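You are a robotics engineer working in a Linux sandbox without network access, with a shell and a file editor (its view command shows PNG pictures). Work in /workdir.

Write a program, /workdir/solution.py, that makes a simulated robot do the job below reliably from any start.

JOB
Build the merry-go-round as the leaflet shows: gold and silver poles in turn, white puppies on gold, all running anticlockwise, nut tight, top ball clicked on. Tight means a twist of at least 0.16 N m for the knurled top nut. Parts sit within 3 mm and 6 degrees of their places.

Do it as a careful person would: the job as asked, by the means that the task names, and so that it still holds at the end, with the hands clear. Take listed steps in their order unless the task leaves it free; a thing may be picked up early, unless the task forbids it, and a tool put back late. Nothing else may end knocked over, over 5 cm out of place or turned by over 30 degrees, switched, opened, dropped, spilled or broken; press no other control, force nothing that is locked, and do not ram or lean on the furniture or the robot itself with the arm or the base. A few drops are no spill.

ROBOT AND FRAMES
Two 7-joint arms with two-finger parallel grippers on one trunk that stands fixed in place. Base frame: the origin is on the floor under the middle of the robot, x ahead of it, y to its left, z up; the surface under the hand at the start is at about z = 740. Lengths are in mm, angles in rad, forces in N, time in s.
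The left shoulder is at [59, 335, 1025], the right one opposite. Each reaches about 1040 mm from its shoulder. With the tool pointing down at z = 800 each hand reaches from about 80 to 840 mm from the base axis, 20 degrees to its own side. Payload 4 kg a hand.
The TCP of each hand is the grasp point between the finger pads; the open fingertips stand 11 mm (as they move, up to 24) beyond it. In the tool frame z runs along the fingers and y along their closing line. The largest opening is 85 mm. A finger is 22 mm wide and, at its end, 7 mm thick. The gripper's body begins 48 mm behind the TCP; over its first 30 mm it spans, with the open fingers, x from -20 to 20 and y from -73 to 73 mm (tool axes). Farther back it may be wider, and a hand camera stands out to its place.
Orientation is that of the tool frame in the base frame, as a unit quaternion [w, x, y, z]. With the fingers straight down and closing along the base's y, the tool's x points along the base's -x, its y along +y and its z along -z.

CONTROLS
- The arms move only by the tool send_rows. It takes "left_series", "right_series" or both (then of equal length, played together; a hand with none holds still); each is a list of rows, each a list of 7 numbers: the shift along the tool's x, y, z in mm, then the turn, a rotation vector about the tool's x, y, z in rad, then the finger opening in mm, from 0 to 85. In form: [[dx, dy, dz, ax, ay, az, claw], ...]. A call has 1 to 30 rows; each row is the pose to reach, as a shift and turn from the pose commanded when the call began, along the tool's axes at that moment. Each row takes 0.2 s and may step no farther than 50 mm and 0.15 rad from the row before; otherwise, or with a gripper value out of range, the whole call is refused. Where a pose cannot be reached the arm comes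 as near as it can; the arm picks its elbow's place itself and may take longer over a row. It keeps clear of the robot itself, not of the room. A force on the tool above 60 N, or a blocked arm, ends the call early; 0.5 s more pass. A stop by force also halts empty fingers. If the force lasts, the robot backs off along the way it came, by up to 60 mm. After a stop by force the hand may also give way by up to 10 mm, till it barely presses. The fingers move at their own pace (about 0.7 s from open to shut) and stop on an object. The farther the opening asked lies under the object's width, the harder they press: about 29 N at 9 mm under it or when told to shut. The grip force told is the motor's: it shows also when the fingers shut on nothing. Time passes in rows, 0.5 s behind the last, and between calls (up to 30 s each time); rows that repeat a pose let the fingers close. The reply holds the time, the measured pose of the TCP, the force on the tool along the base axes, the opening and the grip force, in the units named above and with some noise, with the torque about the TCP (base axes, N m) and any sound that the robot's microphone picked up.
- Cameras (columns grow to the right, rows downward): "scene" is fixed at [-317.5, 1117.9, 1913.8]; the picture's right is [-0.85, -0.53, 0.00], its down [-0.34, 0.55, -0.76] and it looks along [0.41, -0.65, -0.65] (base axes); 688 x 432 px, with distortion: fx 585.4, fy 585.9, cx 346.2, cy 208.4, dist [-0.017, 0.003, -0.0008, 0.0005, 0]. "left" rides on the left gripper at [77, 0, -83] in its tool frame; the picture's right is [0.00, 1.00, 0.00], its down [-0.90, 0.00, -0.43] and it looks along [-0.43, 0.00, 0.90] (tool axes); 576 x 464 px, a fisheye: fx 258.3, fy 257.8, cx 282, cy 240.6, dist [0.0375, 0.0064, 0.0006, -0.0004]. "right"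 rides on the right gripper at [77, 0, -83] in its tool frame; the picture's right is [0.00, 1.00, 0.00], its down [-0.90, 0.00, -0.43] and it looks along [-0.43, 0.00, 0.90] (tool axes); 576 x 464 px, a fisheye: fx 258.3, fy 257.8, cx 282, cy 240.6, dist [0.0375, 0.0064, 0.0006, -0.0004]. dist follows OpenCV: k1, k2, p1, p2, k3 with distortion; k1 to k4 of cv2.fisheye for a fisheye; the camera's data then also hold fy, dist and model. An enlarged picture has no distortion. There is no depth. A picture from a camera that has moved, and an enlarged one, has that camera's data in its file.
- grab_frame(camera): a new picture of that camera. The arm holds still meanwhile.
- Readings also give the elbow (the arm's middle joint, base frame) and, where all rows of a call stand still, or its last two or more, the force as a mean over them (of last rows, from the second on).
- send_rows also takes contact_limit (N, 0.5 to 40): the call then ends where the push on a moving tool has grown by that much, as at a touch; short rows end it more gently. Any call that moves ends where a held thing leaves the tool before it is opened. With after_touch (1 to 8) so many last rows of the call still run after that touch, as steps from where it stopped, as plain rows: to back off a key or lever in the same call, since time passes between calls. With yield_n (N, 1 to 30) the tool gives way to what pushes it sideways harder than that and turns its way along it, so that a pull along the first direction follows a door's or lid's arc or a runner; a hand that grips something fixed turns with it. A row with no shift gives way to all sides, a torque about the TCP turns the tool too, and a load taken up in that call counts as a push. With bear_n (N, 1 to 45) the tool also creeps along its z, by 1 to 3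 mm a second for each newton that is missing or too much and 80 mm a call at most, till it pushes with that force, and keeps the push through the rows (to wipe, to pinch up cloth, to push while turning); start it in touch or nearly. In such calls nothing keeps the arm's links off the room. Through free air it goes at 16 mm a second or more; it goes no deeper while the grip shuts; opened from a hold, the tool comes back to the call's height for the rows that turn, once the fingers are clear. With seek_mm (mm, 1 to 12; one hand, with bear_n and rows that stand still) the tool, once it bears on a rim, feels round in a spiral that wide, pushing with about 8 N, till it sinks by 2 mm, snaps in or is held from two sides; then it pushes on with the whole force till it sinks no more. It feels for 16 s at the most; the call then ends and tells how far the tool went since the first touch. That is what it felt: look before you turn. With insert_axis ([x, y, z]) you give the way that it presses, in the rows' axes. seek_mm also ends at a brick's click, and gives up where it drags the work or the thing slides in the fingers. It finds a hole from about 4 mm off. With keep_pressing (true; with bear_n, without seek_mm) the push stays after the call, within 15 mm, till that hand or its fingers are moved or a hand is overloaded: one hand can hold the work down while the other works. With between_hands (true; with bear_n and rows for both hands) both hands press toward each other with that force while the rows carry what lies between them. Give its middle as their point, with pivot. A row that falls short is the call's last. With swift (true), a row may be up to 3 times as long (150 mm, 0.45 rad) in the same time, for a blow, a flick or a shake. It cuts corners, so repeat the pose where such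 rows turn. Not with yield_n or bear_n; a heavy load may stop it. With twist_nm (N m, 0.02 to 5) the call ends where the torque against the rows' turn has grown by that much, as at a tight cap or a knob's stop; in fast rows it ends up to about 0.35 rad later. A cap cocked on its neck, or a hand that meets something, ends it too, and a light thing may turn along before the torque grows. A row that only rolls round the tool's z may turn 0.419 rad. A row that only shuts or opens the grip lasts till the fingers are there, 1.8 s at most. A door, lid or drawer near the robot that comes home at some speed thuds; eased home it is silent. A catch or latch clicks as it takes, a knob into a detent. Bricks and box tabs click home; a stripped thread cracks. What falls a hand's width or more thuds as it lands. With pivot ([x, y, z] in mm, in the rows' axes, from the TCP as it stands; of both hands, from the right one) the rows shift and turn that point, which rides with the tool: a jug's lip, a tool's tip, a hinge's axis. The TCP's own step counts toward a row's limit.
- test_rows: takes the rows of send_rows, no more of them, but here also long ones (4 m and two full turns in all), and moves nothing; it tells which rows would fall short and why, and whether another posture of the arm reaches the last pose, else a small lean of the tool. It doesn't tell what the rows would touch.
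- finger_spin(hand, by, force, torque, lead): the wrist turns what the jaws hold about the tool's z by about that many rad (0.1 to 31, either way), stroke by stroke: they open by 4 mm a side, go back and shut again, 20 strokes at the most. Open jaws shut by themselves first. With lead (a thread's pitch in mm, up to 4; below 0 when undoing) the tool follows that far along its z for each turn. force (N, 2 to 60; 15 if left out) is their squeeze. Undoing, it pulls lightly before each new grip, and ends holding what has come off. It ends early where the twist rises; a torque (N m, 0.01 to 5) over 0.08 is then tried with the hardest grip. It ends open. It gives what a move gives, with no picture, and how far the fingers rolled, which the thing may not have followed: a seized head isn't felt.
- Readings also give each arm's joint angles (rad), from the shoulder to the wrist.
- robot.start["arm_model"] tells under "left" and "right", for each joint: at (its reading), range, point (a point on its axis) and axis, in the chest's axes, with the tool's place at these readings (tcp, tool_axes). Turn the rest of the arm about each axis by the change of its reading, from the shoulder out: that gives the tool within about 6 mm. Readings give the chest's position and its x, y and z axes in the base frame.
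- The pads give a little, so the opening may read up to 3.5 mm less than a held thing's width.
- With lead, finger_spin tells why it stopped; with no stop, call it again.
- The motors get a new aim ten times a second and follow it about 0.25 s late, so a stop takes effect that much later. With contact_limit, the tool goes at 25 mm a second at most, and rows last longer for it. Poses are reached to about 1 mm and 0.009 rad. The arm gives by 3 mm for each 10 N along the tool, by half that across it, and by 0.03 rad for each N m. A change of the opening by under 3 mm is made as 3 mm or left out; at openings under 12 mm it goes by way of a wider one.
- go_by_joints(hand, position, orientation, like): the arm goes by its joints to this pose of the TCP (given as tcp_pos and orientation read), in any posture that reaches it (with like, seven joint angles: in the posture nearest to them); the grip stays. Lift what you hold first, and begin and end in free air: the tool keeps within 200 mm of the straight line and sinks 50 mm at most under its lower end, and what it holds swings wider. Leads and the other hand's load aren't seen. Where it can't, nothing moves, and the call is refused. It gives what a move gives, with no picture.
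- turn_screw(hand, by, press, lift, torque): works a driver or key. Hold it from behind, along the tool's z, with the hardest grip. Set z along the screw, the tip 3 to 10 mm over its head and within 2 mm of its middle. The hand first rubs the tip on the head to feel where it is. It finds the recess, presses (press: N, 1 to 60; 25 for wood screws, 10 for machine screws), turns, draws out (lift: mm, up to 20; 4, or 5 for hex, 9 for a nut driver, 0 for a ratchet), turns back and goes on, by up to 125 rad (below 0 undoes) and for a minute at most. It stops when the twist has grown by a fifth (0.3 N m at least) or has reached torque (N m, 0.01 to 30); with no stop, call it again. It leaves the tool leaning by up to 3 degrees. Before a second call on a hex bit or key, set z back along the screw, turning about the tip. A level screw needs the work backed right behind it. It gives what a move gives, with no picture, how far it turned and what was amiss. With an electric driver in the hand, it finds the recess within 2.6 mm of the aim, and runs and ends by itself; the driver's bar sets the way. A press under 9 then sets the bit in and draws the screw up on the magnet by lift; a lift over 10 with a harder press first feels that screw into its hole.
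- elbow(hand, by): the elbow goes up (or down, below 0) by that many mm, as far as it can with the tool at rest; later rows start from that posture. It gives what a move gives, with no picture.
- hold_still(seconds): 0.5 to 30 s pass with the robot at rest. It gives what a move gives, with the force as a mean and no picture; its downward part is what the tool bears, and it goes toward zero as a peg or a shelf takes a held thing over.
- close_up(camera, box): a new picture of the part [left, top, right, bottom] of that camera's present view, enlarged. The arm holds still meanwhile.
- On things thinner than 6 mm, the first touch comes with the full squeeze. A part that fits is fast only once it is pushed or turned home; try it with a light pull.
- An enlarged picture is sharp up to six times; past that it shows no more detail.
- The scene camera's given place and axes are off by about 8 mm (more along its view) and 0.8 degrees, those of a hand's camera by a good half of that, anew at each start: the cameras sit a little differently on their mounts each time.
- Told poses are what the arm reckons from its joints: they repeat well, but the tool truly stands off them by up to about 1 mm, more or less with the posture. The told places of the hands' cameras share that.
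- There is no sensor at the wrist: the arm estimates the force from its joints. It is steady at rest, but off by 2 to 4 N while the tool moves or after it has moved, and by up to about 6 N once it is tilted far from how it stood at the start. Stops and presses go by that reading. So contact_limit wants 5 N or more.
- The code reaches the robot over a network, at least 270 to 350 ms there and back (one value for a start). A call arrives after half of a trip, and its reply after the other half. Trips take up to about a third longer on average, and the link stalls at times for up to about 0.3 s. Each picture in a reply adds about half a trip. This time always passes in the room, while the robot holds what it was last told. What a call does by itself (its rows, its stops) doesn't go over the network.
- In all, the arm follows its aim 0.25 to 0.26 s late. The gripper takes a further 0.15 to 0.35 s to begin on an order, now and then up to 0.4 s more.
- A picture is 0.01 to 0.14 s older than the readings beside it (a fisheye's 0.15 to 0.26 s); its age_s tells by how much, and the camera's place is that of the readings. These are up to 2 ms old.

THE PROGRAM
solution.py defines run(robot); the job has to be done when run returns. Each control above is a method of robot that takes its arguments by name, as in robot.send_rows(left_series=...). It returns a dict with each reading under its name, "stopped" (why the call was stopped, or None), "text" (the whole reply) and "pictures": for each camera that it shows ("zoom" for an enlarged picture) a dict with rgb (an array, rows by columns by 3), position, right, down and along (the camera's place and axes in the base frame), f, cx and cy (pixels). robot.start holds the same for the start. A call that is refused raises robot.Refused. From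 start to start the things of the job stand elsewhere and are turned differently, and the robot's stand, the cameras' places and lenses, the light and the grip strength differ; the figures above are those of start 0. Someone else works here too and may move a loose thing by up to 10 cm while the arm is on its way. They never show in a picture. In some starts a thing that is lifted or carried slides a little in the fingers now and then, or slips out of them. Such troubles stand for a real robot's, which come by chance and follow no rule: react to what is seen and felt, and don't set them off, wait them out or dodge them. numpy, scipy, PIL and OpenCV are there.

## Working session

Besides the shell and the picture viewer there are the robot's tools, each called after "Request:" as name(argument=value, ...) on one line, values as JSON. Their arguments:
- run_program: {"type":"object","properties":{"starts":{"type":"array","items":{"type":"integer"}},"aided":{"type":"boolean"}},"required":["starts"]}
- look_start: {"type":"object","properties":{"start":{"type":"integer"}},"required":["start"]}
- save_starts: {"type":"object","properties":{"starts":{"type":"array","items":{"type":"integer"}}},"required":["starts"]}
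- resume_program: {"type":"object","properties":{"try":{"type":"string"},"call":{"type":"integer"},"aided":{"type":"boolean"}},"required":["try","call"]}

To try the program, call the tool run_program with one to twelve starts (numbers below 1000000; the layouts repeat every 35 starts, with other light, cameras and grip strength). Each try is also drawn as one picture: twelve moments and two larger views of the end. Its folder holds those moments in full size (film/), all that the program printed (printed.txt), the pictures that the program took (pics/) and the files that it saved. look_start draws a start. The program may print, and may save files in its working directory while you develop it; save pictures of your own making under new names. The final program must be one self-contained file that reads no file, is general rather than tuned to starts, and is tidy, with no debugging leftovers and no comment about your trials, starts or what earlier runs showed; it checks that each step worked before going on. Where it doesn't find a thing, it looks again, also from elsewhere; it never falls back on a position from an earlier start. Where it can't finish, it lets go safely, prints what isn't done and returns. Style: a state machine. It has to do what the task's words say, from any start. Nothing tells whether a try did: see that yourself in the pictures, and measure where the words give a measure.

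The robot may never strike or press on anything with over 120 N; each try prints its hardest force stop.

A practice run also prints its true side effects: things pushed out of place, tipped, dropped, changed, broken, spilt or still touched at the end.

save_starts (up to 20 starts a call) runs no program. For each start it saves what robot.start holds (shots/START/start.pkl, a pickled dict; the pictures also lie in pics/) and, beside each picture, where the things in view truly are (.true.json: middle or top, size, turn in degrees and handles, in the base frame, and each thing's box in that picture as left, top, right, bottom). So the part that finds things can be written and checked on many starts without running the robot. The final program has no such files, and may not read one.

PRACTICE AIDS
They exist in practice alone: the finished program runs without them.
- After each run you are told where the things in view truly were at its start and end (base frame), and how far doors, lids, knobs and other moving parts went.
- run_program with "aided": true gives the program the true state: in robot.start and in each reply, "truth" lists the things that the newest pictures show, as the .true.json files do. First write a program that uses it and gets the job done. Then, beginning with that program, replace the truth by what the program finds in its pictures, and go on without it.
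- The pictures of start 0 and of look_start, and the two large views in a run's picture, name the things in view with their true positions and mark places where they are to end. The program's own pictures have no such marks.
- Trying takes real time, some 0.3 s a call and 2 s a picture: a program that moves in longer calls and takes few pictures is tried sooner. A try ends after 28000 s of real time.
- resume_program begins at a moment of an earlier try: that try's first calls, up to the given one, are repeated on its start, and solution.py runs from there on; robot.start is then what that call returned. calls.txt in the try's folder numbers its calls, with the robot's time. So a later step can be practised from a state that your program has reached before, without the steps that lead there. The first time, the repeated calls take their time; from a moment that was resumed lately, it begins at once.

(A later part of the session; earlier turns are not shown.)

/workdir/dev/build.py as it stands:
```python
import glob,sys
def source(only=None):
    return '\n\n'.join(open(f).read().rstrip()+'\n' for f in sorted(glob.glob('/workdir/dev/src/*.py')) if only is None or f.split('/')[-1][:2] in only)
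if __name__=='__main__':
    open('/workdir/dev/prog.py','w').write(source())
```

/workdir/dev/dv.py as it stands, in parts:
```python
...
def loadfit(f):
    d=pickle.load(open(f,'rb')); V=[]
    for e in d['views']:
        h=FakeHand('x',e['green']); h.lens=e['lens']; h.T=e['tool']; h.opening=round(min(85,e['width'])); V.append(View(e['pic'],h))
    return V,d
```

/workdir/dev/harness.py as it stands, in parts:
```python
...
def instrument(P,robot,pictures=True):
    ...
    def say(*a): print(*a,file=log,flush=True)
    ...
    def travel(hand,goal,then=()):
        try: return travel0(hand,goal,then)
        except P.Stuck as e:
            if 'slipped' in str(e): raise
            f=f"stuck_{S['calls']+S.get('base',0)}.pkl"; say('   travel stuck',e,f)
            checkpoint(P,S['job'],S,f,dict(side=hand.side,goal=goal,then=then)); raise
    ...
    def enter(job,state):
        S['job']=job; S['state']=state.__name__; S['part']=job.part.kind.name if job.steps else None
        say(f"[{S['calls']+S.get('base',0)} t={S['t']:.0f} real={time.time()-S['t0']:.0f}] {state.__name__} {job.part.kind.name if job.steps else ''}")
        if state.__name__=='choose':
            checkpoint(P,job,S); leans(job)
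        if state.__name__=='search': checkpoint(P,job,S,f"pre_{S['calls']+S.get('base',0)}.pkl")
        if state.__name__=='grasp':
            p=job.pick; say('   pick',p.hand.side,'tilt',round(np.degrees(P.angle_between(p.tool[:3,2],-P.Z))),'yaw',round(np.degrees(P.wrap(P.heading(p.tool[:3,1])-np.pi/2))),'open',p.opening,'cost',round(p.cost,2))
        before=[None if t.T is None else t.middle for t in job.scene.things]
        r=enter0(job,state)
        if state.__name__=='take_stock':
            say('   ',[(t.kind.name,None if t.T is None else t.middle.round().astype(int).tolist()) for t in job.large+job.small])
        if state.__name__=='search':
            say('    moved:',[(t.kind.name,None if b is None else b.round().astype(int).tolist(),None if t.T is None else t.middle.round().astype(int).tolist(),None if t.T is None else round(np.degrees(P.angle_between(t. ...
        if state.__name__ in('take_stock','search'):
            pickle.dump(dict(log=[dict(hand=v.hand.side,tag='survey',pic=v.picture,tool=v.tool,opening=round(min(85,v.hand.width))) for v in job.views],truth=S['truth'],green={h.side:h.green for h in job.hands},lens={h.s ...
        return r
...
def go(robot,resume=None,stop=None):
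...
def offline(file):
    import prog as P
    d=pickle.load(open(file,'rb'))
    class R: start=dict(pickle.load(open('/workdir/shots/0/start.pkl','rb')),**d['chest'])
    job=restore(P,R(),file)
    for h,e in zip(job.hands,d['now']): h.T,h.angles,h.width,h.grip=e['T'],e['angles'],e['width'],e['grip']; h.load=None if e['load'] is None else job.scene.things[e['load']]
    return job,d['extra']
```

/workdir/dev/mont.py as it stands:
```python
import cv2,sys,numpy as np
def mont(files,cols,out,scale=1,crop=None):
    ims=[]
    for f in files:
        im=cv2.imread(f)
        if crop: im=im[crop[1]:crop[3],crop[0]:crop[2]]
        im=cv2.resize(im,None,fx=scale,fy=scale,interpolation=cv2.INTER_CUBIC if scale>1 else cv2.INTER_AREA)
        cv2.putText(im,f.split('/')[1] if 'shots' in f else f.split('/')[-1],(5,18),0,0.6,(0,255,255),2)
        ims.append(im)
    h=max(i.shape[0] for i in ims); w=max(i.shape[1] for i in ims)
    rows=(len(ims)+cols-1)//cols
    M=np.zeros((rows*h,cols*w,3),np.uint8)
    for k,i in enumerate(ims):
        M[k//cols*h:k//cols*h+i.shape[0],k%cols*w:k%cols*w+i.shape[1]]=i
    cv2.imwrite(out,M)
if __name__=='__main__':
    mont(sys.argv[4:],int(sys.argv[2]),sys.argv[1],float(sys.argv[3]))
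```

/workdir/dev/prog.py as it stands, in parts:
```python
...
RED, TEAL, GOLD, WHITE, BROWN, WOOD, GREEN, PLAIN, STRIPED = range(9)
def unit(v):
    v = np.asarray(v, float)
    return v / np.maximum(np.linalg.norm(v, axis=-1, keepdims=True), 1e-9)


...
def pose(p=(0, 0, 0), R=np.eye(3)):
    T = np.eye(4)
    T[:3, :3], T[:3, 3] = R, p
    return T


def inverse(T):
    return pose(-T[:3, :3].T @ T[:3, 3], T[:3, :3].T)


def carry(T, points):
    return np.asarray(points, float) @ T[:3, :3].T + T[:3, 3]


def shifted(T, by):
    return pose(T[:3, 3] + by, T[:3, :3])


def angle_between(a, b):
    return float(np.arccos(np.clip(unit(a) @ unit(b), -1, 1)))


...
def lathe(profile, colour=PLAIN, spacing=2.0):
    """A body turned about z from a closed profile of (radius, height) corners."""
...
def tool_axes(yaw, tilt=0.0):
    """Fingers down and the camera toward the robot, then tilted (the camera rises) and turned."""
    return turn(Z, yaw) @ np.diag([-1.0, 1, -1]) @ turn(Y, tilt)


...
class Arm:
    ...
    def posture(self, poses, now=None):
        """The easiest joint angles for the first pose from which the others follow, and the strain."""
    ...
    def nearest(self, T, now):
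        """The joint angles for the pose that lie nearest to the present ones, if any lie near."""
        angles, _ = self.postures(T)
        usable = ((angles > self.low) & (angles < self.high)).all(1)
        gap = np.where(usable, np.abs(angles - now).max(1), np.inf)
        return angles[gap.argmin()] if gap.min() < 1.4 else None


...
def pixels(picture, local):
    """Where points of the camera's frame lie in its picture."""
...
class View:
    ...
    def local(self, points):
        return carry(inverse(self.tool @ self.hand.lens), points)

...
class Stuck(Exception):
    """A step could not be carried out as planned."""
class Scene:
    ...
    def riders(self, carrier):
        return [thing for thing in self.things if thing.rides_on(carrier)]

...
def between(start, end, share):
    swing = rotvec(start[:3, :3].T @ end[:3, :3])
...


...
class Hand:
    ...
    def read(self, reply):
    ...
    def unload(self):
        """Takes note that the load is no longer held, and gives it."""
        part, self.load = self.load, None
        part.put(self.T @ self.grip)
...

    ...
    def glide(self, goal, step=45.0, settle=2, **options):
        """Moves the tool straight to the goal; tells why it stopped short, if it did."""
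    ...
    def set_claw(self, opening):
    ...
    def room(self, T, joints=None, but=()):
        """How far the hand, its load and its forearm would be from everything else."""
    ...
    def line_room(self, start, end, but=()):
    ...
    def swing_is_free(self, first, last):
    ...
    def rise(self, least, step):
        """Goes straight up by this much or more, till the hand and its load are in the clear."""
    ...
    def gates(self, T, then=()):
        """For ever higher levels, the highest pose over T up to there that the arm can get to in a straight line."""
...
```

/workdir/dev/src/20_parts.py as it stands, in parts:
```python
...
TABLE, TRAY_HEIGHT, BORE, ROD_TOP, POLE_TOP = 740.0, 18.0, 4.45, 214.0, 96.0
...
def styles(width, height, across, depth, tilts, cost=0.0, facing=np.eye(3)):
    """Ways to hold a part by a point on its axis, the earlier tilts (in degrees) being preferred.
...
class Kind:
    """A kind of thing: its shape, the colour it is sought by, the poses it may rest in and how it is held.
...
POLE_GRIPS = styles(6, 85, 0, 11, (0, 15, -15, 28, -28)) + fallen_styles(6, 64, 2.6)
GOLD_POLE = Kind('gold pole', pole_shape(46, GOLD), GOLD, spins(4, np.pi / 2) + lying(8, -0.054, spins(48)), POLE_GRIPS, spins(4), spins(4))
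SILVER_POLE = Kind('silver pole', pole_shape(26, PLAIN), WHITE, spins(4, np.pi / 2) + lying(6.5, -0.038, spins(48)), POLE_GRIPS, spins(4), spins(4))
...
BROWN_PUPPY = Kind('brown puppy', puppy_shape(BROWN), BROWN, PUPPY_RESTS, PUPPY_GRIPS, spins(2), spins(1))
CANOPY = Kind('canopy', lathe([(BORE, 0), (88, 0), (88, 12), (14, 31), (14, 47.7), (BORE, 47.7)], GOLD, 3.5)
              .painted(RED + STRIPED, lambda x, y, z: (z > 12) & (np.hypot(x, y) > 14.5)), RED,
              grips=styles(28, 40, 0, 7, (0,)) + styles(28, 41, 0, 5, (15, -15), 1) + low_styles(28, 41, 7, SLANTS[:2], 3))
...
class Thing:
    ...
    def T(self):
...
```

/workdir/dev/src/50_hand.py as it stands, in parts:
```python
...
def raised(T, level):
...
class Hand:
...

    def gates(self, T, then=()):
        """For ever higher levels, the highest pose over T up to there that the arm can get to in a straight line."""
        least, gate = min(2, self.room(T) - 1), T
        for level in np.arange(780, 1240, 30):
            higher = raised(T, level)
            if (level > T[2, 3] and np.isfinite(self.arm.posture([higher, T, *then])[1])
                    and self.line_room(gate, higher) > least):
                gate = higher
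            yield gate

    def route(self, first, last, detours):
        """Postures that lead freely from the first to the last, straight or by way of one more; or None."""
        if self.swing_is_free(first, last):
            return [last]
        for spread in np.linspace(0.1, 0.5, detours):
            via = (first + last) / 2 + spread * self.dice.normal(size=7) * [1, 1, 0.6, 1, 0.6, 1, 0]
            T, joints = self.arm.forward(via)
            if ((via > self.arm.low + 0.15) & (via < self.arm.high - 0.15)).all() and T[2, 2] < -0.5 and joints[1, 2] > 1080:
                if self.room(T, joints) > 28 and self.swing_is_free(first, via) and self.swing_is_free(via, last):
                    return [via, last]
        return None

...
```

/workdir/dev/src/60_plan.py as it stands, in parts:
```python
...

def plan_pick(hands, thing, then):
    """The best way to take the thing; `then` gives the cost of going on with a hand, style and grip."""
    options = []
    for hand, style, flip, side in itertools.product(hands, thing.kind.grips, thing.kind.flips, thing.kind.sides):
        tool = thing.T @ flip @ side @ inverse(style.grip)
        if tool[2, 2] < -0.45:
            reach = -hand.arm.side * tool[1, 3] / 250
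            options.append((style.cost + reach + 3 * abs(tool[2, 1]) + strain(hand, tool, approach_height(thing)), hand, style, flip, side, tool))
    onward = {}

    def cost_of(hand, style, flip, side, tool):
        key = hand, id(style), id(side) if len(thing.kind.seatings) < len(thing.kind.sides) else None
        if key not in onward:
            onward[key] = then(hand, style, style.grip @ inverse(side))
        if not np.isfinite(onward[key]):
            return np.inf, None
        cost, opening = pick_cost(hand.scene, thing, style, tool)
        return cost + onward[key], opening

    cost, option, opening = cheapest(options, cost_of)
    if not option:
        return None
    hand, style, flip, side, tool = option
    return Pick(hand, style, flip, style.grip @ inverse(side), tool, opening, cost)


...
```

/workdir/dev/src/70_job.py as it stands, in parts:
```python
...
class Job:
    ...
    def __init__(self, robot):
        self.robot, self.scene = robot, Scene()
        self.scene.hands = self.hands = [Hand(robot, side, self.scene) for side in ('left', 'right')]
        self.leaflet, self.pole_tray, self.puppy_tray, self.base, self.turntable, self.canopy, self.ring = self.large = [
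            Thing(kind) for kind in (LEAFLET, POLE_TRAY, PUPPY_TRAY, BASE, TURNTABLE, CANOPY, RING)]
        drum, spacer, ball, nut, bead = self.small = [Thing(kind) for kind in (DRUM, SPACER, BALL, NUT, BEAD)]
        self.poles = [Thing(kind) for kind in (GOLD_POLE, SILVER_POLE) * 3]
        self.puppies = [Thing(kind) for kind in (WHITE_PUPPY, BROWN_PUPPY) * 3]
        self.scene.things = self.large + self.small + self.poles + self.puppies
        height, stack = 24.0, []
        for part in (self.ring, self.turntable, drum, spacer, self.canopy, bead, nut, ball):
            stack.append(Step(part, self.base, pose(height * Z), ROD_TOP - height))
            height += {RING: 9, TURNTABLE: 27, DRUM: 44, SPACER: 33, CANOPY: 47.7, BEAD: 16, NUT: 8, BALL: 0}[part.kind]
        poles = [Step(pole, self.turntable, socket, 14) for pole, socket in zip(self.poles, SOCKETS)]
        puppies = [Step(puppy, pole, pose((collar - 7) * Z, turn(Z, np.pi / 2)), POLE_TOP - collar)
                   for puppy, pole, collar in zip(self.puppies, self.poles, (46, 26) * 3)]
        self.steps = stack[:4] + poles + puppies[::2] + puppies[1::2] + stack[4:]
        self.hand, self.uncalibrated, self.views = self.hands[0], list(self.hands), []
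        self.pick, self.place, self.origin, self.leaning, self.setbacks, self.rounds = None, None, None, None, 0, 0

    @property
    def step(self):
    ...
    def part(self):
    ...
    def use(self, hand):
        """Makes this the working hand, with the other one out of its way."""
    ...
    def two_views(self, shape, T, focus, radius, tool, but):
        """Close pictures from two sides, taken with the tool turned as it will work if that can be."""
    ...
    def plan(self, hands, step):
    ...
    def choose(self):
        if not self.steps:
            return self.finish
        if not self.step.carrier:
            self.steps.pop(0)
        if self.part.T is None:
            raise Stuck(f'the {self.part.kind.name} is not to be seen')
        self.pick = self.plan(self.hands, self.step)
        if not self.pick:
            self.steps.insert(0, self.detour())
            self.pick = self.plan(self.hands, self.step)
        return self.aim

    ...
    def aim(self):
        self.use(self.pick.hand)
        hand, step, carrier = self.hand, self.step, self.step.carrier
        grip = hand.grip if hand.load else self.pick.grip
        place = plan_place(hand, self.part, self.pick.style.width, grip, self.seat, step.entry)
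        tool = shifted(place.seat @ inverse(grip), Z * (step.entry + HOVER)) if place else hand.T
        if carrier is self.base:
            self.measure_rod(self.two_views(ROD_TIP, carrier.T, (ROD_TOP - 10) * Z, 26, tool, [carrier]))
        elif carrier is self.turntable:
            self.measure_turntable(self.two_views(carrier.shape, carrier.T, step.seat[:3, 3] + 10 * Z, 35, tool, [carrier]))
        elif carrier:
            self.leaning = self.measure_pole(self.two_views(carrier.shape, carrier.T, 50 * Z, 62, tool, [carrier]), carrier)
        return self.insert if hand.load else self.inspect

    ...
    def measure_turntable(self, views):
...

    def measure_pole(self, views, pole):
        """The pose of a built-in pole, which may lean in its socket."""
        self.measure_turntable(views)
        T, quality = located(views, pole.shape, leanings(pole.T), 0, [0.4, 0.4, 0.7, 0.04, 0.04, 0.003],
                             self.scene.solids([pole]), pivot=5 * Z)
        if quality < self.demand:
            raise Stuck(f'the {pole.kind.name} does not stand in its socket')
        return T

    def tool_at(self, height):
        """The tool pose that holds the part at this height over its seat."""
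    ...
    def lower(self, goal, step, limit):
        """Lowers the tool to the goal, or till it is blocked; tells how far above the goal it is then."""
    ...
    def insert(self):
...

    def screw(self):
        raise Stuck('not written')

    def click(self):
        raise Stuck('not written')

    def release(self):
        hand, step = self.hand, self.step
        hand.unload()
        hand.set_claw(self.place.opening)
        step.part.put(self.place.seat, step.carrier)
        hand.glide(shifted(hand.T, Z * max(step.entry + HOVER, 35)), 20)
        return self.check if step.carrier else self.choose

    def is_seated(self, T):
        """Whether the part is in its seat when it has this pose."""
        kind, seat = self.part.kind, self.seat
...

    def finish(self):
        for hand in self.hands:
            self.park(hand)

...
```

```bash
cd /workdir/dev && python3 - <<'EOF'
s=open('src/70_job.py').read()
s=s.replace('''        if self.part.T is None:
            raise Stuck(f'the {self.part.kind.name} is not to be seen')
        self.pick = self.plan(self.hands, self.step)
''','''        if self.part is self.canopy and self.reviews:
            return self.review
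        if self.part.T is None:
            raise Stuck(f'the {self.part.kind.name} is not to be seen')
        self.pick = self.plan(self.hands, self.step)
''')
s=s.replace('''self.setbacks, self.rounds = None, None, None, None, 0, 0
''','''self.setbacks, self.rounds = None, None, None, None, 0, 0
        self.reviews, self.crooked = 4, []
''')
s=s.replace('''    def measure_pole(self, views, pole):
        """The pose of a built-in pole, which may lean in its socket."""
        self.measure_turntable(views)
''','''    def measure_pole(self, views, pole):
        """The pose of a built-in pole, which may lean in its socket."""
''')
s=s.replace('''            self.leaning = self.measure_pole(self.two_views(carrier.shape, carrier.T, 50 * Z, 62, tool, [carrier]), carrier)
''','''            views = self.two_views(carrier.shape, carrier.T, 50 * Z, 62, tool, [carrier])
            self.measure_turntable(views)
            self.leaning = self.measure_pole(views, carrier)
''')
s=s.replace('''    def finish(self):
''','''    def review(self):
        """Before the canopy covers them, looks for poles that have tipped within the play of their sockets."""
        table = self.turntable
        self.reviews -= 1
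        self.use(max(self.hands, key=lambda hand: hand.arm.side * table.T[1, 3]))
        views = self.two_views(table.shape, table.T, 60 * Z, 95, pose(table.middle + 100 * Z, tool_axes(np.pi)), self.scene.riders(self.base))
        self.measure_turntable(views)
        leans = [(pole, self.measure_pole(views, pole)) for pole in self.poles]
        self.crooked = [(pole, T) for pole, T in leans if angle_between(T[:3, 2], Z) > 0.03]
        if not self.crooked:
            self.reviews = 0
        return self.straighten

    def straighten(self):
        """Takes a leaning pole by its tip and sets it upright."""
        if not self.crooked:
            return self.choose
        pole, leaning = self.crooked.pop()
        pick = plan_pick(self.hands, pole, lambda *_: 0, TIP_GRIPS)
        if not pick:
            raise Stuck(f'a {pole.kind.name} cannot be set upright')
        self.use(pick.hand)
        hand, tool = self.hand, between(pick.tool, leaning @ inverse(pole.T) @ pick.tool, 0.7)
        hand.claw = pick.opening
        hand.travel(shifted(tool, 30 * Z), [tool])
        if hand.glide(tool, 5, contact_limit=7):
            raise Stuck('the fingers met something')
        hand.set_claw(0)
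        hand.glide(pick.tool, 1)
        hand.set_claw(pick.opening)
        hand.rise(30, 10)
        return self.straighten

    def finish(self):
''')
open('src/70_job.py','w').write(s)
s=open('src/60_plan.py').read()
s=s.replace("def plan_pick(hands, thing, then):","def plan_pick(hands, thing, then, grips=None):").replace("itertools.product(hands, thing.kind.grips,","itertools.product(hands, grips or thing.kind.grips,")
open('src/60_plan.py','w').write(s)
s=open('src/20_parts.py').read()
s=s.replace("GOLD_POLE = Kind(","TIP_GRIPS = styles(6, 90, 0, 5, (0, 15, -15))\nGOLD_POLE = Kind(")
open('src/20_parts.py','w').write(s)
s=open('harness.py').read()
s=s.replace("        if state.__name__=='search': checkpoint","        if state.__name__=='review': leans(job)\n        if state.__name__=='search': checkpoint")
open('harness.py','w').write(s)
EOF
python3 build.py && cat > /workdir/solution.py <<'EOF'
import sys; sys.path.insert(0,'/workdir/dev')
import harness
def run(robot): harness.go(robot,resume='/workdir/runs/018_start7/ck_622.pkl',stop=lambda job,state: len(job.steps)<=2 or job.setbacks>2)
EOF
```

```text
(no output)
```

Request:
resume_program(try="018_start7", call=622, aided=true)

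```text
start 7: the program ran to its end; ended at 1967 s after 366 calls; force stops 0; side effects: none; picture: runs/019_start7/film.png
truly, at the start (base frame, mm): round red base middle [596.0, 51.0, 847.0], turned -168.0 degrees; white bearing ring middle [419.0, -204.0, 762.0], turned -90.0 degrees; teal turntable middle [593.0, 310.0, 772.0], turned -90.0 degrees; gold pole middle [473.0, -95.0, 806.0], turned -90.0 degrees; white wooden puppy middle [467.0, 387.0, 777.0], turned -90.0 degrees; silver pole middle [473.0, -133.0, 806.0], turned -90.0 degrees; brown wooden puppy middle [467.0, 309.0, 777.0], turned -90.0 degrees; gold pole middle [473.0, -209.0, 806.0], turned -90.0 degrees; white wooden puppy middle [467.0, 231.0, 777.0], turned -90.0 degrees; silver pole middle [473.0, -171.0, 806.0], turned -90.0 degrees; brown wooden puppy middle [415.0, 387.0, 777.0], turned -90.0 degrees; gold pole middle [473.0, -247.0, 806.0], turned -90.0 degrees; white wooden puppy middle [415.0, 309.0, 777.0], turned -90.0 degrees; silver pole middle [473.0, -285.0, 806.0], turned -90.0 degrees; brown wooden puppy middle [415.0, 231.0, 777.0], turned -90.0 degrees; striped drum middle [419.0, -102.0, 780.0], turned -90.0 degrees
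truly, at the end (base frame, mm): round red base middle [596.0, 51.0, 847.0], turned -168.0 degrees; teal turntable middle [596.0, 51.0, 786.0], turned -164.0 degrees; gold pole middle [534.0, 34.0, 827.0], turned -74.0 degrees; white wooden puppy middle [642.0, 7.0, 836.0], turned 46.0 degrees; silver pole middle [580.0, -10.0, 827.0], turned 76.0 degrees; brown wooden puppy middle [579.0, -10.0, 817.0], turned 166.0 degrees; gold pole middle [612.0, 113.0, 827.0], turned -14.0 degrees; white wooden puppy middle [534.0, 33.0, 836.0], turned -75.0 degrees; silver pole middle [550.0, 96.0, 827.0], turned -45.0 degrees; brown wooden puppy middle [657.0, 70.0, 817.0], turned 106.0 degrees; gold pole middle [641.0, 6.0, 827.0], turned -44.0 degrees; white wooden puppy middle [611.0, 114.0, 836.0], turned 165.0 degrees; brown wooden puppy middle [550.0, 96.0, 817.0], turned -45.0 degrees; striped drum middle [596.0, 51.0, 822.0], turned -72.0 degrees; striped canopy middle [596.0, 51.0, 892.0], turned -104.0 degrees; teal bead middle [419.0, -248.0, 766.0], turned -90.0 degrees
check: the canopy is not in its place
check: the canopy is not in its place
check: the canopy is not in its place
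left 4 t 1966.4 real 818
```

```bash
cd /workdir; python3 dev/sl.py runs/019_start7
```

```text
===== runs/019_start7

[622 0s] brown puppy: l1:.88 l2:.81 m3:.95/2.4 (L t22 y90) f4:.88 <set_down@643> h5:.92
[653 1324s] brown puppy:
    truth leans [('g', -165, 0), ('s', -104, 0), ('g', 77, 0), ('s', 136, 4), ('g', -44, 0), ('s', 16, 0)] table -164.0 0
    l6:.84 l7:.78 m8:.92/1.6 (L t22 y90) f9:.85 h10:.94 f11:.88 l12:.91/2.1
[688 1402s] brown puppy:
    truth leans [('g', -165, 0), ('s', -105, 1), ('g', 77, 0), ('s', 136, 4), ('g', -41, 4), ('s', 16, 0)] table -164.0 0
    l13:.86 l14:.80 m15:.96/2.2 (L t22 y-90) f16:.92 h17:.93 f18:.91 l19:.93/1.9
[721 1463s] brown puppy:
    truth leans [('g', -165, 0), ('s', -104, 0), ('g', 77, 0), ('s', 136, 0), ('g', -41, 4), ('s', 16, 0)] table -164.0 0
    m20:.96/2.3 (L t22 y-90) f21:.93 h22:.94
[745 1509s] brown puppy:
    truth leans [('g', -165, 0), ('s', -104, 0), ('g', 77, 0), ('s', 136, 0), ('g', -41, 4), ('s', 16, 0)] table -164.0 0
    l23:.85 l24:.82 m25:.93/1.5 (R t15 y0) f26:.91 h27:.89 f28:.88 l29:.93/1.6
[779 1586s] canopy:
    truth leans [('g', -165, 0), ('s', -104, 0), ('g', 77, 0), ('s', 136, 0), ('g', -41, 4), ('s', 16, 0)] table -164.0 0
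   
    truth leans [('g', -165, 0), ('s', -104, 0), ('g', 77, 0), ('s', 136, 0), ('g', -41, 4), ('s', 16, 0)] table -164.0 0
    l30:.90 l31:.97 l32:.95 l33:.92 l34:.94 l35:.93 l36:.90
[795 1629s] canopy:
    truth leans [('g', -165, 0), ('s', -104, 0), ('g', 76, 0), ('s', 136, 3), ('g', -44, 0), ('s', 16, 0)] table -164.0 0
   
    truth leans [('g', -165, 0), ('s', -104, 0), ('g', 76, 0), ('s', 136, 3), ('g', -44, 0), ('s', 16, 0)] table -164.0 0
    l37:.93 l38:.98 l39:.95 l40:.97 l41:.88 l42:.96 l43:.89
[808 1661s] canopy:
    truth leans [('g', -165, 0), ('s', -105, 0), ('g', 76, 0), ('s', 136, 0), ('g', -45, 0), ('s', 16, 0)] table -164.0 0
   
    truth leans [('g', -165, 0), ('s', -105, 0), ('g', 76, 0), ('s', 136, 0), ('g', -45, 0), ('s', 16, 0)] table -164.0 0
    l44:.91 l45:.98 l46:.96 l47:.95 l48:.94 l49:.93 l50:.91
[814 1668s] canopy:
    truth leans [('g', -165, 0), ('s', -105, 0), ('g', 76, 0), ('s', 136, 0), ('g', -45, 0), ('s', 16, 0)] table -164.0 0
    l51:.95/1.0 m52:.94/1.3 (R t15 y-90) f53:.99 h54:.94 f55:.00 l56:.99/8.8 l57:.49/1.2
    !! check: the canopy is not in its place
    <recover@852> <search@852>
    moved: []
   
[886 1796s] canopy:
    truth leans [('g', -165, 0), ('s', -105, 0), ('g', 76, 0), ('s', 136, 0), ('g', -45, 0), ('s', 16, 0)] table -164.0 0
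    l58:.95 m59:.98/8.2 (L t15 y120) f60:.99 h61:.97 f62:.00 l63:.99/8.4 l64:.94/8.8
    !! check: the canopy is not in its place
    <recover@923> <search@923>
    moved: []
   
[953 1909s] canopy:
    truth leans [('g', -165, 0), ('s', -105, 0), ('g', 76, 0), ('s', 136, 0), ('g', -45, 0), ('s', 16, 0)] table -164.0 0
    l65:.96 m66:.94/8.8 (L t0 y165) f67:1 h68:.99 f69:.00 l70:1/8.7 l71:.95/9.3
    !! check: the canopy is not in its place
   
```

```bash
cd /workdir/runs/019_start7; python3 ../../dev/mont.py /workdir/dev/m1.png 3 0.42 fits/012_*.jpg fits/019_*.jpg fits/029_*.jpg fits/045_*.jpg fits/049_*.jpg fits/051_*.jpg fits/054_*.jpg fits/056_*.jpg fits/064_*.jpg fits/065_*.jpg; grep -n "#5[1-7]\|#6[3-5]\|#7[01]" log.txt
```

```text
118:   loc#51 q=0.95 at [595.3  51.5 939.2] d=[ 1.  -0.1  0.2] rot=[-0.  0.  0.] lean=0.0
120:   meas#52 q=0.94 at [ 590.1 -171.3  780.8] d=[-1.  -0.8  0.1] rot=[-0.   0.  -0.2] lean=0.0
123:   fit#53 q=0.99 at [ 590.3 -171.2  780.8] d=[0.2 0.1 0.1] rot=[-0.  0. -0.] lean=0.0
125:   held#54 q=0.94 at [ 595.6   51.5 1005.6] d=[0.4 0.  0.2] rot=[-0.1  0.3 -0. ] lean=0.2
126:   fit#55 q=0.00 at [595.3  51.5 939.2] d=[0. 0. 0.] rot=[0. 0. 0.] lean=0.0
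129:   loc#56 q=0.99 at [595.4  51.6 891.3] d=[ 0.   0.1 -8.8] rot=[0.  0.1 0. ] lean=0.1
130:   loc#57 q=0.49 at [595.4  51.5 898.9] d=[ 0.  -0.  -1.2] rot=[ 0.  0. -0.] lean=0.0
149:   loc#63 q=0.99 at [595.9  51.5 892.2] d=[ 0.7  0.2 -8.4] rot=[ 0.  -0.1  0. ] lean=0.2
150:   loc#64 q=0.94 at [595.5  51.4 891.8] d=[ 0.4  0.1 -8.8] rot=[ 0.  -0.2  0. ] lean=0.2
158:   loc#65 q=0.96 at [595.5  51.1 940.2] d=[ 0.3 -0.2  0.5] rot=[ 0. -0. -0.] lean=0.0
169:   loc#70 q=1.00 at [595.7  51.7 892.4] d=[ 0.2  0.5 -8.7] rot=[ 0.1 -0.1 -0. ] lean=0.2
170:   loc#71 q=0.95 at [595.9  51.8 891.8] d=[ 0.4  0.6 -9.3] rot=[ 0.2 -0.1 -0. ] lean=0.2
```

View /workdir/dev/m1.png

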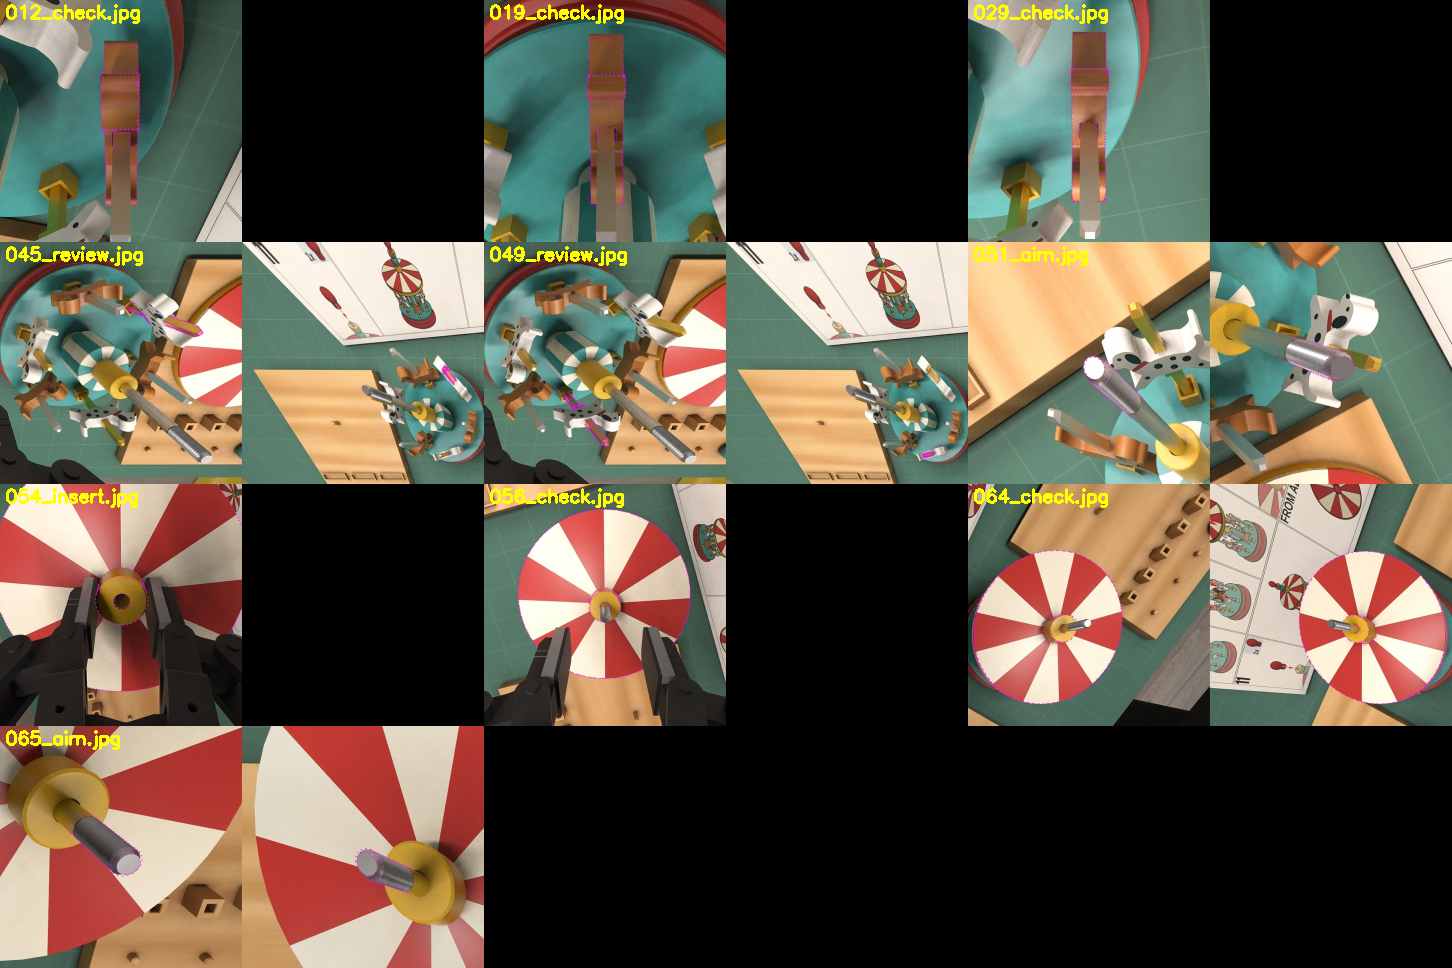

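```bash
cd /workdir/dev && python3 - <<'EOF'
s=open('src/70_job.py').read()
s=s.replace("SPACER: 33, CANOPY: 47.7,","SPACER: 24, CANOPY: 47.7,")
a=s.index("    def screw("); b=s.index("    def release(")
s=s[:a]+'''    def screw(self):
        hand = self.hand
        say('   set on', self.lower(self.tool_at(self.step.entry - 7), 1, 5), hand.force)
        hand.unload()
        for _ in range(5):
            reply = hand.read(self.robot.finger_spin(hand=hand.side, by=31, lead=1.25, torque=0.22))
            say('   spin', reply['text'])
            self.robot.close_up(camera=hand.side, box=[180, 200, 384, 404])
            if reply['stopped']:
                break
        raise KeyError

    def click(self):
        raise Stuck('not written')

'''+s[b:]
open('src/70_job.py','w').write(s)
s=open('src/20_parts.py').read()
s=s.replace("lathe([(BORE, 0), (88, 0), (88, 12), (14, 31), (14, 47.7), (BORE, 47.7)], GOLD, 3.5)\n              .painted","lathe([(BORE, 9), (84, 9), (84, 0), (88, 0), (88, 12), (14, 31), (14, 47.7), (BORE, 47.7)], GOLD, 3.5)\n              .painted")
open('src/20_parts.py','w').write(s)
EOF
python3 build.py && cat > /workdir/solution.py <<'EOF'
import sys; sys.path.insert(0,'/workdir/dev')
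import harness
def run(robot): harness.go(robot,resume='/workdir/runs/019_start7/ck_814.pkl',stop=lambda job,state: job.setbacks>2)
EOF
```

```text
(no output)
```

Request:
resume_program(try="019_start7", call=814, aided=true)

```text
start 7: the program ran to its end; ended at 2094 s after 242 calls; force stops 0; side effects: ride nut is still touched; picture: runs/020_start7/film.png
truly, at the start (base frame, mm): round red base middle [596.0, 51.0, 847.0], turned -168.0 degrees; white bearing ring middle [419.0, -204.0, 762.0], turned -90.0 degrees; teal turntable middle [593.0, 310.0, 772.0], turned -90.0 degrees; gold pole middle [473.0, -95.0, 806.0], turned -90.0 degrees; white wooden puppy middle [467.0, 387.0, 777.0], turned -90.0 degrees; silver pole middle [473.0, -133.0, 806.0], turned -90.0 degrees; brown wooden puppy middle [467.0, 309.0, 777.0], turned -90.0 degrees; gold pole middle [473.0, -209.0, 806.0], turned -90.0 degrees; white wooden puppy middle [467.0, 231.0, 777.0], turned -90.0 degrees; silver pole middle [473.0, -171.0, 806.0], turned -90.0 degrees; brown wooden puppy middle [415.0, 387.0, 777.0], turned -90.0 degrees; gold pole middle [473.0, -247.0, 806.0], turned -90.0 degrees; white wooden puppy middle [415.0, 309.0, 777.0], turned -90.0 degrees; silver pole middle [473.0, -285.0, 806.0], turned -90.0 degrees; brown wooden puppy middle [415.0, 231.0, 777.0], turned -90.0 degrees; striped drum middle [419.0, -102.0, 780.0], turned -90.0 degrees
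truly, at the end (base frame, mm): round red base middle [596.0, 51.0, 847.0], turned -168.0 degrees; teal turntable middle [596.0, 51.0, 786.0], turned -164.0 degrees; gold pole middle [534.0, 33.0, 827.0], turned -74.0 degrees; white wooden puppy middle [643.0, 8.0, 836.0], turned 36.0 degrees; silver pole middle [581.0, -11.0, 827.0], turned 76.0 degrees; brown wooden puppy middle [559.0, -21.0, 785.0], turned 107.0 degrees; white wooden puppy middle [534.0, 33.0, 836.0], turned -74.0 degrees; silver pole middle [549.0, 96.0, 827.0], turned -44.0 degrees; brown wooden puppy middle [357.0, 81.0, 746.0], turned 75.0 degrees; gold pole middle [642.0, 7.0, 827.0], turned -46.0 degrees; brown wooden puppy middle [524.0, 144.0, 746.0], turned -167.0 degrees; striped drum middle [596.0, 51.0, 822.0], turned -71.0 degrees; striped canopy middle [596.0, 51.0, 892.0], turned -106.0 degrees; teal bead middle [596.0, 51.0, 924.0], turned 23.0 degrees; knurled top nut middle [525.0, 37.0, 947.0], turned -116.0 degrees; red top ball middle [412.0, -336.0, 752.0], turned -153.0 degrees
review: the silver pole does not stand in its socket
insert: the right arm has no free way
grasp: the nut slipped out of the fingers
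insert: the right arm has no free way
insert: the right arm has no free way
left 2 t 2092.9 real 616
```

```bash
cd /workdir; python3 dev/sl.py runs/020_start7 | cut -c1-900
```

```text
===== runs/020_start7

[814 0s] canopy: l1:.89 l2:.79 l3:.95 l4:.84 l5:.90 l6:.95 l7:.93
[851 1743s] canopy:
    truth leans [('g', -165, 0), ('s', -104, 0), ('g', 76, 0), ('s', 136, 4), ('g', -44, 0), ('s', 16, 0)] table -164.0 0
   
    truth leans [('g', -165, 0), ('s', -104, 0), ('g', 76, 0), ('s', 136, 4), ('g', -44, 0), ('s', 16, 0)] table -164.0 0
    l8:.87 l9:.97 l10:.96 l11:.95 l12:.73
    !! review: the silver pole does not stand in its socket
    <recover@857> <search@857>
    moved: []
   
[889 1807s] canopy:
    truth leans [('g', -165, 0), ('s', -104, 0), ('g', 76, 0), ('s', 136, 4), ('g', -44, 0), ('s', 16, 0)] table -164.0 0
   
    truth leans [('g', -165, 0), ('s', -104, 0), ('g', 76, 0), ('s', 136, 4), ('g', -44, 0), ('s', 16, 0)] table -164.0 0
    l13:.89 l14:.97 l15:.97 l16:.95 l17:.73 l18:.97 l19:.91
[904 1846s] canopy:
    truth leans [('g', -165, 0), ('s', -104, 0), ('g', 76, 0), ('s', 136, 3), ('g', -44, 0), ('s', 16, 0)] table -164.0 0
   
    truth leans [('g', -165, 0), ('s', -104, 0), ('g', 76, 0), ('s', 136, 3), ('g', -44, 0), ('s', 16, 0)] table -164.0 0
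    l20:.92 l21:.97 l22:.97 l23:.95 l24:.76 l25:.97 l26:.89
[917 1877s] canopy:
    truth leans [('g', -164, 0), ('s', -104, 0), ('g', 76, 0), ('s', 136, 0), ('g', -44, 0), ('s', 16, 0)] table -164.0 0
    l27:.75/1.6 m28:.98/1.1 (R t15 y-105) f29:.99 h30:.95 f31:.00 l32:.98/1.6
[950 1936s] bead:
    truth leans [('g', -164, 0), ('s', -104, 0), ('g', 76, 0), ('s', 136, 0), ('g', -44, 0), ('s', 16, 0)] table -164.0 0
    l33:.91/1.6 m34:.91/1.0 (R t0 y-142) f35:.97
    travel stuck the right arm has no free way stuck_969.pkl
   
    !! insert: the right arm has no free way
    <recover@969> l36:.95 h37:.93 f38:.96 l39:.90
[985 1990s] nut:
    truth leans [('g', -164, 0), ('s', -104, 0), ('g', 76, 0), ('s', 136, 0), ('g', -44, 0), ('s', 17, 0)] table -164.0 0
    l40:.97 m41:.90/2.8 (R t0 y-90) f42:.99 {1004 LOST z809.1}
    !! grasp: the nut slipped out of the fingers
    <recover@1004>
[1006 2018s] nut:
    truth leans [('g', -164, 0), ('s', -104, 0), ('g', 76, 0), ('s', 136, 0), ('g', -44, 0), ('s', 17, 0)] table -164.0 0
    l43:.95/1.2 m44:.89/6.0 (R t0 y-92) f45:.96
    travel stuck the right arm has no free way stuck_1025.pkl
   
    !! insert: the right arm has no free way
    <recover@1025> <search@1025>
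    moved: []
    l46:.89
    travel stuck the right arm has no free way stuck_1056.pkl
   
    !! insert: the right arm has no free way
   
```

```bash
cd /workdir/runs/020_start7; python3 ../../dev/mont.py /workdir/dev/m1.png 1 0.9 fits/001_*.jpg fits/020_*.jpg; head -5 log.txt | cut -c1-200; sed -n '812,818p' calls.txt;  sed -n '812,818p' ../019_start7/calls.txt; sed -n '620,626p' calls.txt;  sed -n '620,626p' ../019_start7/calls.txt
```

```text
[814 t=0 real=0] choose canopy
[814 t=0 real=0] review canopy
   loc#1 q=0.89 at [595.9  52.  785.9] d=[ 0.3  0.3 -0. ] rot=[ 0.  -0.  -0.1] lean=0.3
   loc#2 q=0.79 at [641.6   7.2 783.4] d=[-0. -0.  0.] rot=[-2.3 -2.9 -0. ] lean=3.7
   loc#3 q=0.95 at [657.6  69.1 783.6] d=[-0.  0.  0.] rot=[-3.7 -1.1 -0. ] lean=3.7
812 1657.1 s test_rows
813 1659.7 s send_rows
814 1660.0 s close_up
815 1661.3 s test_rows
816 1662.7 s send_rows
817 1663.0 s close_up
818 1663.6 s test_rows
812 1665.2 s test_rows
813 1667.8 s send_rows
814 1668.1 s close_up
815 1683.2 s go_by_joints
816 1684.6 s send_rows
817 1688.8 s go_by_joints
818 1690.2 s send_rows
620 1262.6 s send_rows
621 1264.6 s send_rows
622 1265.0 s close_up
623 1268.0 s send_rows
624 1270.7 s go_by_joints
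625 1272.1 s send_rows
626 1272.4 s close_up
620 1262.6 s send_rows
621 1264.6 s send_rows
622 1265.0 s close_up
623 1268.0 s send_rows
624 1270.7 s go_by_joints
625 1272.1 s send_rows
626 1272.4 s close_up
```

View /workdir/dev/m1.png

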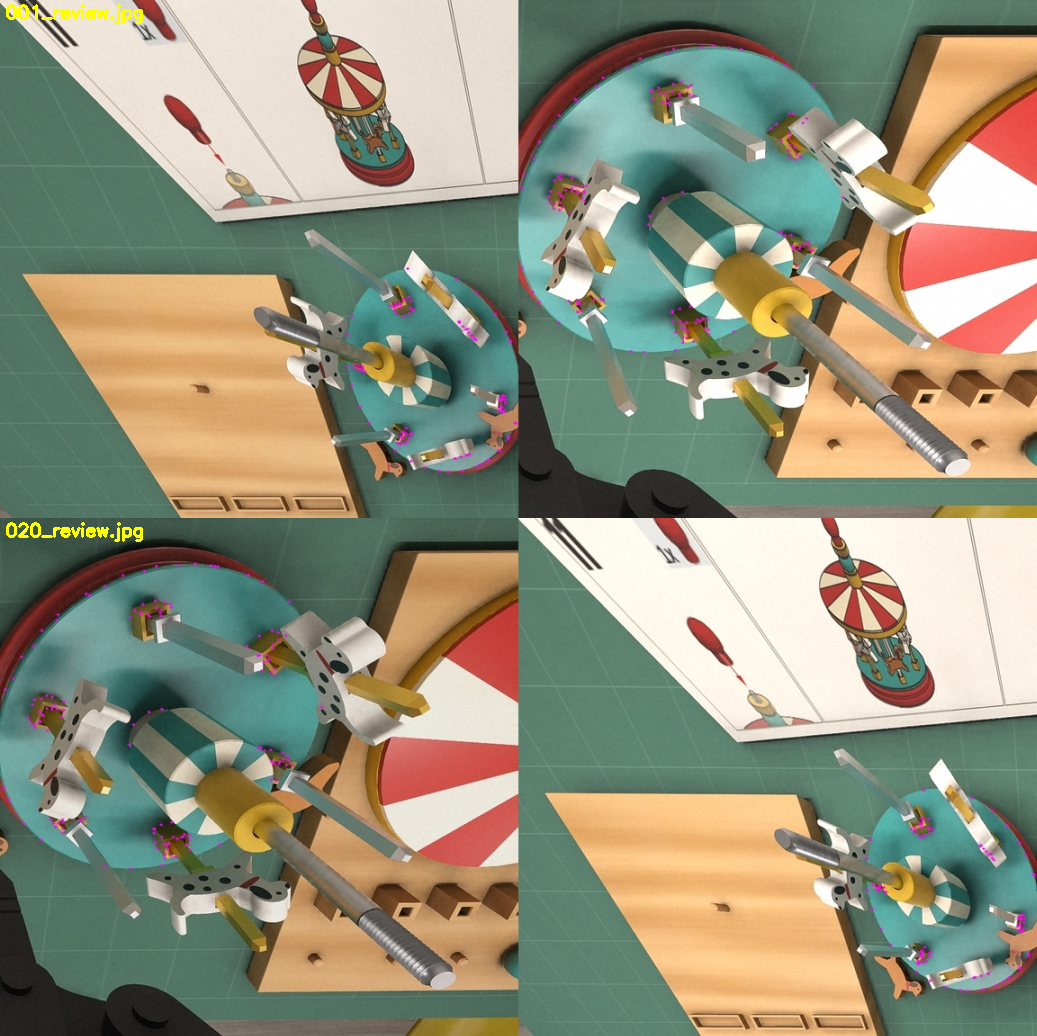

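```bash
cd /workdir/dev; cat > t11.py <<'EOF'
import sys; sys.path.insert(0,'/workdir/dev')
import harness,prog as P,numpy as np,time
from prog import *
np.set_printoptions(precision=2,suppress=True,linewidth=150)
job,e=harness.offline(sys.argv[1]); h=job.hands[e['side']=='right']; goal,then=e['goal'],e['then']
print('from',h.T[:3,3],h.angles,'to',goal[:3,3],h.arm.posture([goal,*then],h.angles),'other',job.hands[e['side']!='right'].T[:3,3])
print('rooms',h.room(h.T),h.room(goal),'line',h.line_room(h.T,goal))
for s,t in zip(h.gates(h.T),h.gates(goal,then)):
    last=h.arm.posture([t,goal,*then],h.angles)[0]; first=h.arm.nearest(s,h.angles)
    print(s[2,3].round(),t[2,3].round(),round(h.room(s)),round(h.room(t)),first is not None and h.swing_is_free(first,last))
EOF
python3 t11.py /workdir/runs/020_start7/stuck_969.pkl; python3 t11.py /workdir/runs/020_start7/stuck_1056.pkl | head -3
```

```text
from [ 418.8 -247.3  823.8] [-0.14  0.55 -0.5   2.06  0.43  0.64  0.01] to [595.17  51.86 990.89] (array([ 0.54,  0.99, -0.41,  0.48,  0.34,  1.71,  1.63]), np.float64(2.067083897655432)) other [ 300.3  460.2 1084.2]
rooms 30 11.443023681640625 line 3.5
824.0 991.0 30 11 False
824.0 991.0 30 11 False
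840.0 991.0 30 11 False
870.0 991.0 30 11 False
900.0 991.0 30 11 False
930.0 991.0 30 11 False
960.0 991.0 30 11 False
990.0 991.0 30 11 False
1020.0 991.0 30 11 False
1050.0 991.0 30 11 False
1080.0 991.0 30 11 False
1110.0 991.0 30 11 False
1140.0 991.0 30 11 False
1170.0 991.0 30 11 False
1200.0 991.0 30 11 False
1230.0 991.0 30 11 False
from [524.1  38.3 969.5] [ 0.47  0.78 -0.45  1.01  0.31  1.41  0.96] to [595.38  52.05 990.35] (array([ 0.54,  0.99, -0.41,  0.47,  0.34,  1.71,  1.37]), np.float64(1.7980315245471723)) other [ 300.9  459.5 1085.6]
rooms 30 11.443023681640625 line 6.994573593139648
970.0 990.0 30 11 False
```

```bash
cd /workdir/dev; python3 - <<'EOF'
from dv import *
V,d=loadfit('/workdir/runs/020_start7/fits/001.pkl')
for v in V:
    p=v.picture; print({k:(np.round(x,2).tolist() if not isinstance(x,str) else x) for k,x in p.items() if k!='rgb'},p['rgb'].shape)
    l=v.local(carry(d['T'],60*Z)); print(l.round(),pixels(p,l).round())
EOF
```

```text
{'position': [554.8, -66.7, 1090.0], 'right': [-0.0, -1.0, 0.0], 'down': [-0.9, 0.0, 0.43], 'along': [-0.43, -0.0, -0.9], 'f': 286.6, 'cx': 614.4, 'cy': 614.4, 'age_s': 0.26} (576, 576, 3)
[-119. -149.  215.] [456. 416.]
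{'position': [703.6, 187.0, 1059.4], 'right': [-0.0, -1.0, -0.0], 'down': [-0.9, -0.0, 0.43], 'along': [-0.43, 0.0, -0.9], 'f': 622.8, 'cx': -104.8, 'cy': 298.6, 'age_s': 0.25} (576, 576, 3)
[136.  -3. 252.] [230. 291.]
```

```bash
cd /workdir/dev && python3 - <<'EOF'
s=open('src/50_hand.py').read()
a=s.index("    def gates("); b=s.index("    def route(")
s=s[:a]+'''    def gates(self, T, then=()):
        """For ever higher levels, a pose over T up to there that the arm can get to from T in a straight line.

        Where the arm is too short for that, the pose is drawn in toward the shoulder.
        """
        least, gate = min(2, self.room(T) - 1), T
        inward = unit((self.arm.shoulder - T[:3, 3]) * [1, 1, 0])
        for level in np.arange(780, 1240, 30):
            for back in (0, 40, 90) if level > T[2, 3] else ():
                higher = shifted(raised(T, level), back * inward)
                if np.isfinite(self.arm.posture([higher, T, *then])[1]):
                    if self.line_room(T if back else gate, higher) > least:
                        gate = higher
                    break
            yield gate

'''+s[b:]
open('src/50_hand.py','w').write(s)
EOF
python3 build.py; python3 t11.py /workdir/runs/020_start7/stuck_969.pkl; cat > /workdir/solution.py <<'EOF'
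import sys; sys.path.insert(0,'/workdir/dev')
import harness
def run(robot): harness.go(robot,resume='/workdir/runs/020_start7/ck_985.pkl',stop=lambda job,state: job.setbacks>3)
EOF
```

```text
from [ 418.8 -247.3  823.8] [-0.14  0.55 -0.5   2.06  0.43  0.64  0.01] to [595.17  51.86 990.89] (array([ 0.54,  0.99, -0.41,  0.48,  0.34,  1.71,  1.63]), np.float64(2.067083897655432)) other [ 300.3  460.2 1084.2]
rooms 30 11.443023681640625 line 3.5
824.0 991.0 30 11 False
824.0 991.0 30 11 False
840.0 991.0 30 11 False
870.0 991.0 30 11 False
900.0 991.0 30 11 False
930.0 991.0 30 11 False
960.0 991.0 30 11 False
990.0 991.0 30 11 False
1020.0 1020.0 30 30 True
1050.0 1050.0 30 30 True
1080.0 1080.0 30 30 True
1110.0 1110.0 30 30 True
1140.0 1140.0 30 30 True
1170.0 1140.0 30 30 True
1200.0 1140.0 30 30 True
1230.0 1140.0 30 30 True
```

Request:
resume_program(try="020_start7", call=985, aided=true)

```text
start 7: the program ran to its end; ended at 2223 s after 32 calls; force stops 0; side effects: none; picture: runs/021_start7/film.png
truly, at the start (base frame, mm): round red base middle [596.0, 51.0, 847.0], turned -168.0 degrees; white bearing ring middle [419.0, -204.0, 762.0], turned -90.0 degrees; teal turntable middle [593.0, 310.0, 772.0], turned -90.0 degrees; gold pole middle [473.0, -95.0, 806.0], turned -90.0 degrees; white wooden puppy middle [467.0, 387.0, 777.0], turned -90.0 degrees; silver pole middle [473.0, -133.0, 806.0], turned -90.0 degrees; brown wooden puppy middle [467.0, 309.0, 777.0], turned -90.0 degrees; gold pole middle [473.0, -209.0, 806.0], turned -90.0 degrees; white wooden puppy middle [467.0, 231.0, 777.0], turned -90.0 degrees; silver pole middle [473.0, -171.0, 806.0], turned -90.0 degrees; brown wooden puppy middle [415.0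, 387.0, 777.0], turned -90.0 degrees; gold pole middle [473.0, -247.0, 806.0], turned -90.0 degrees; white wooden puppy middle [415.0, 309.0, 777.0], turned -90.0 degrees; silver pole middle [473.0, -285.0, 806.0], turned -90.0 degrees; brown wooden puppy middle [415.0, 231.0, 777.0], turned -90.0 degrees; striped drum middle [419.0, -102.0, 780.0], turned -90.0 degrees
truly, at the end (base frame, mm): round red base middle [596.0, 51.0, 847.0], turned -168.0 degrees; teal turntable middle [596.0, 51.0, 786.0], turned -164.0 degrees; gold pole middle [535.0, 33.0, 827.0], turned -74.0 degrees; white wooden puppy middle [643.0, 8.0, 836.0], turned 36.0 degrees; silver pole middle [581.0, -11.0, 827.0], turned 76.0 degrees; brown wooden puppy middle [559.0, -21.0, 785.0], turned 107.0 degrees; gold pole middle [611.0, 113.0, 827.0], turned -13.0 degrees; white wooden puppy middle [534.0, 33.0, 836.0], turned -74.0 degrees; silver pole middle [549.0, 96.0, 827.0], turned -44.0 degrees; brown wooden puppy middle [357.0, 81.0, 746.0], turned 75.0 degrees; gold pole middle [642.0, 7.0, 827.0], turned -45.0 degrees; white wooden puppy middle [610.0, 114.0, 836.0], turned 159.0 degrees; silver pole middle [657.0, 70.0, 827.0], turned -74.0 degrees; brown wooden puppy middle [524.0, 144.0, 746.0], turned -167.0 degrees; striped drum middle [596.0, 51.0, 822.0], turned -71.0 degrees; yellow column middle [596.0, 51.0, 860.0], turned 54.0 degrees
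Traceback (most recent call last):
  File "/workdir/dev/harness.py", line 125, in go
    while state and not (stop and stop(job,state)): state=job.enter(state)
                                                          ~~~~~~~~~^^^^^^^
  File "/workdir/dev/harness.py", line 91, in enter
    r=enter0(job,state)
  File "/workdir/dev/prog.py", line 1442, in enter
    return state()
  File "/workdir/dev/prog.py", line 1740, in screw
    raise KeyError
KeyError
left 2 t 2222.8 real 613
```

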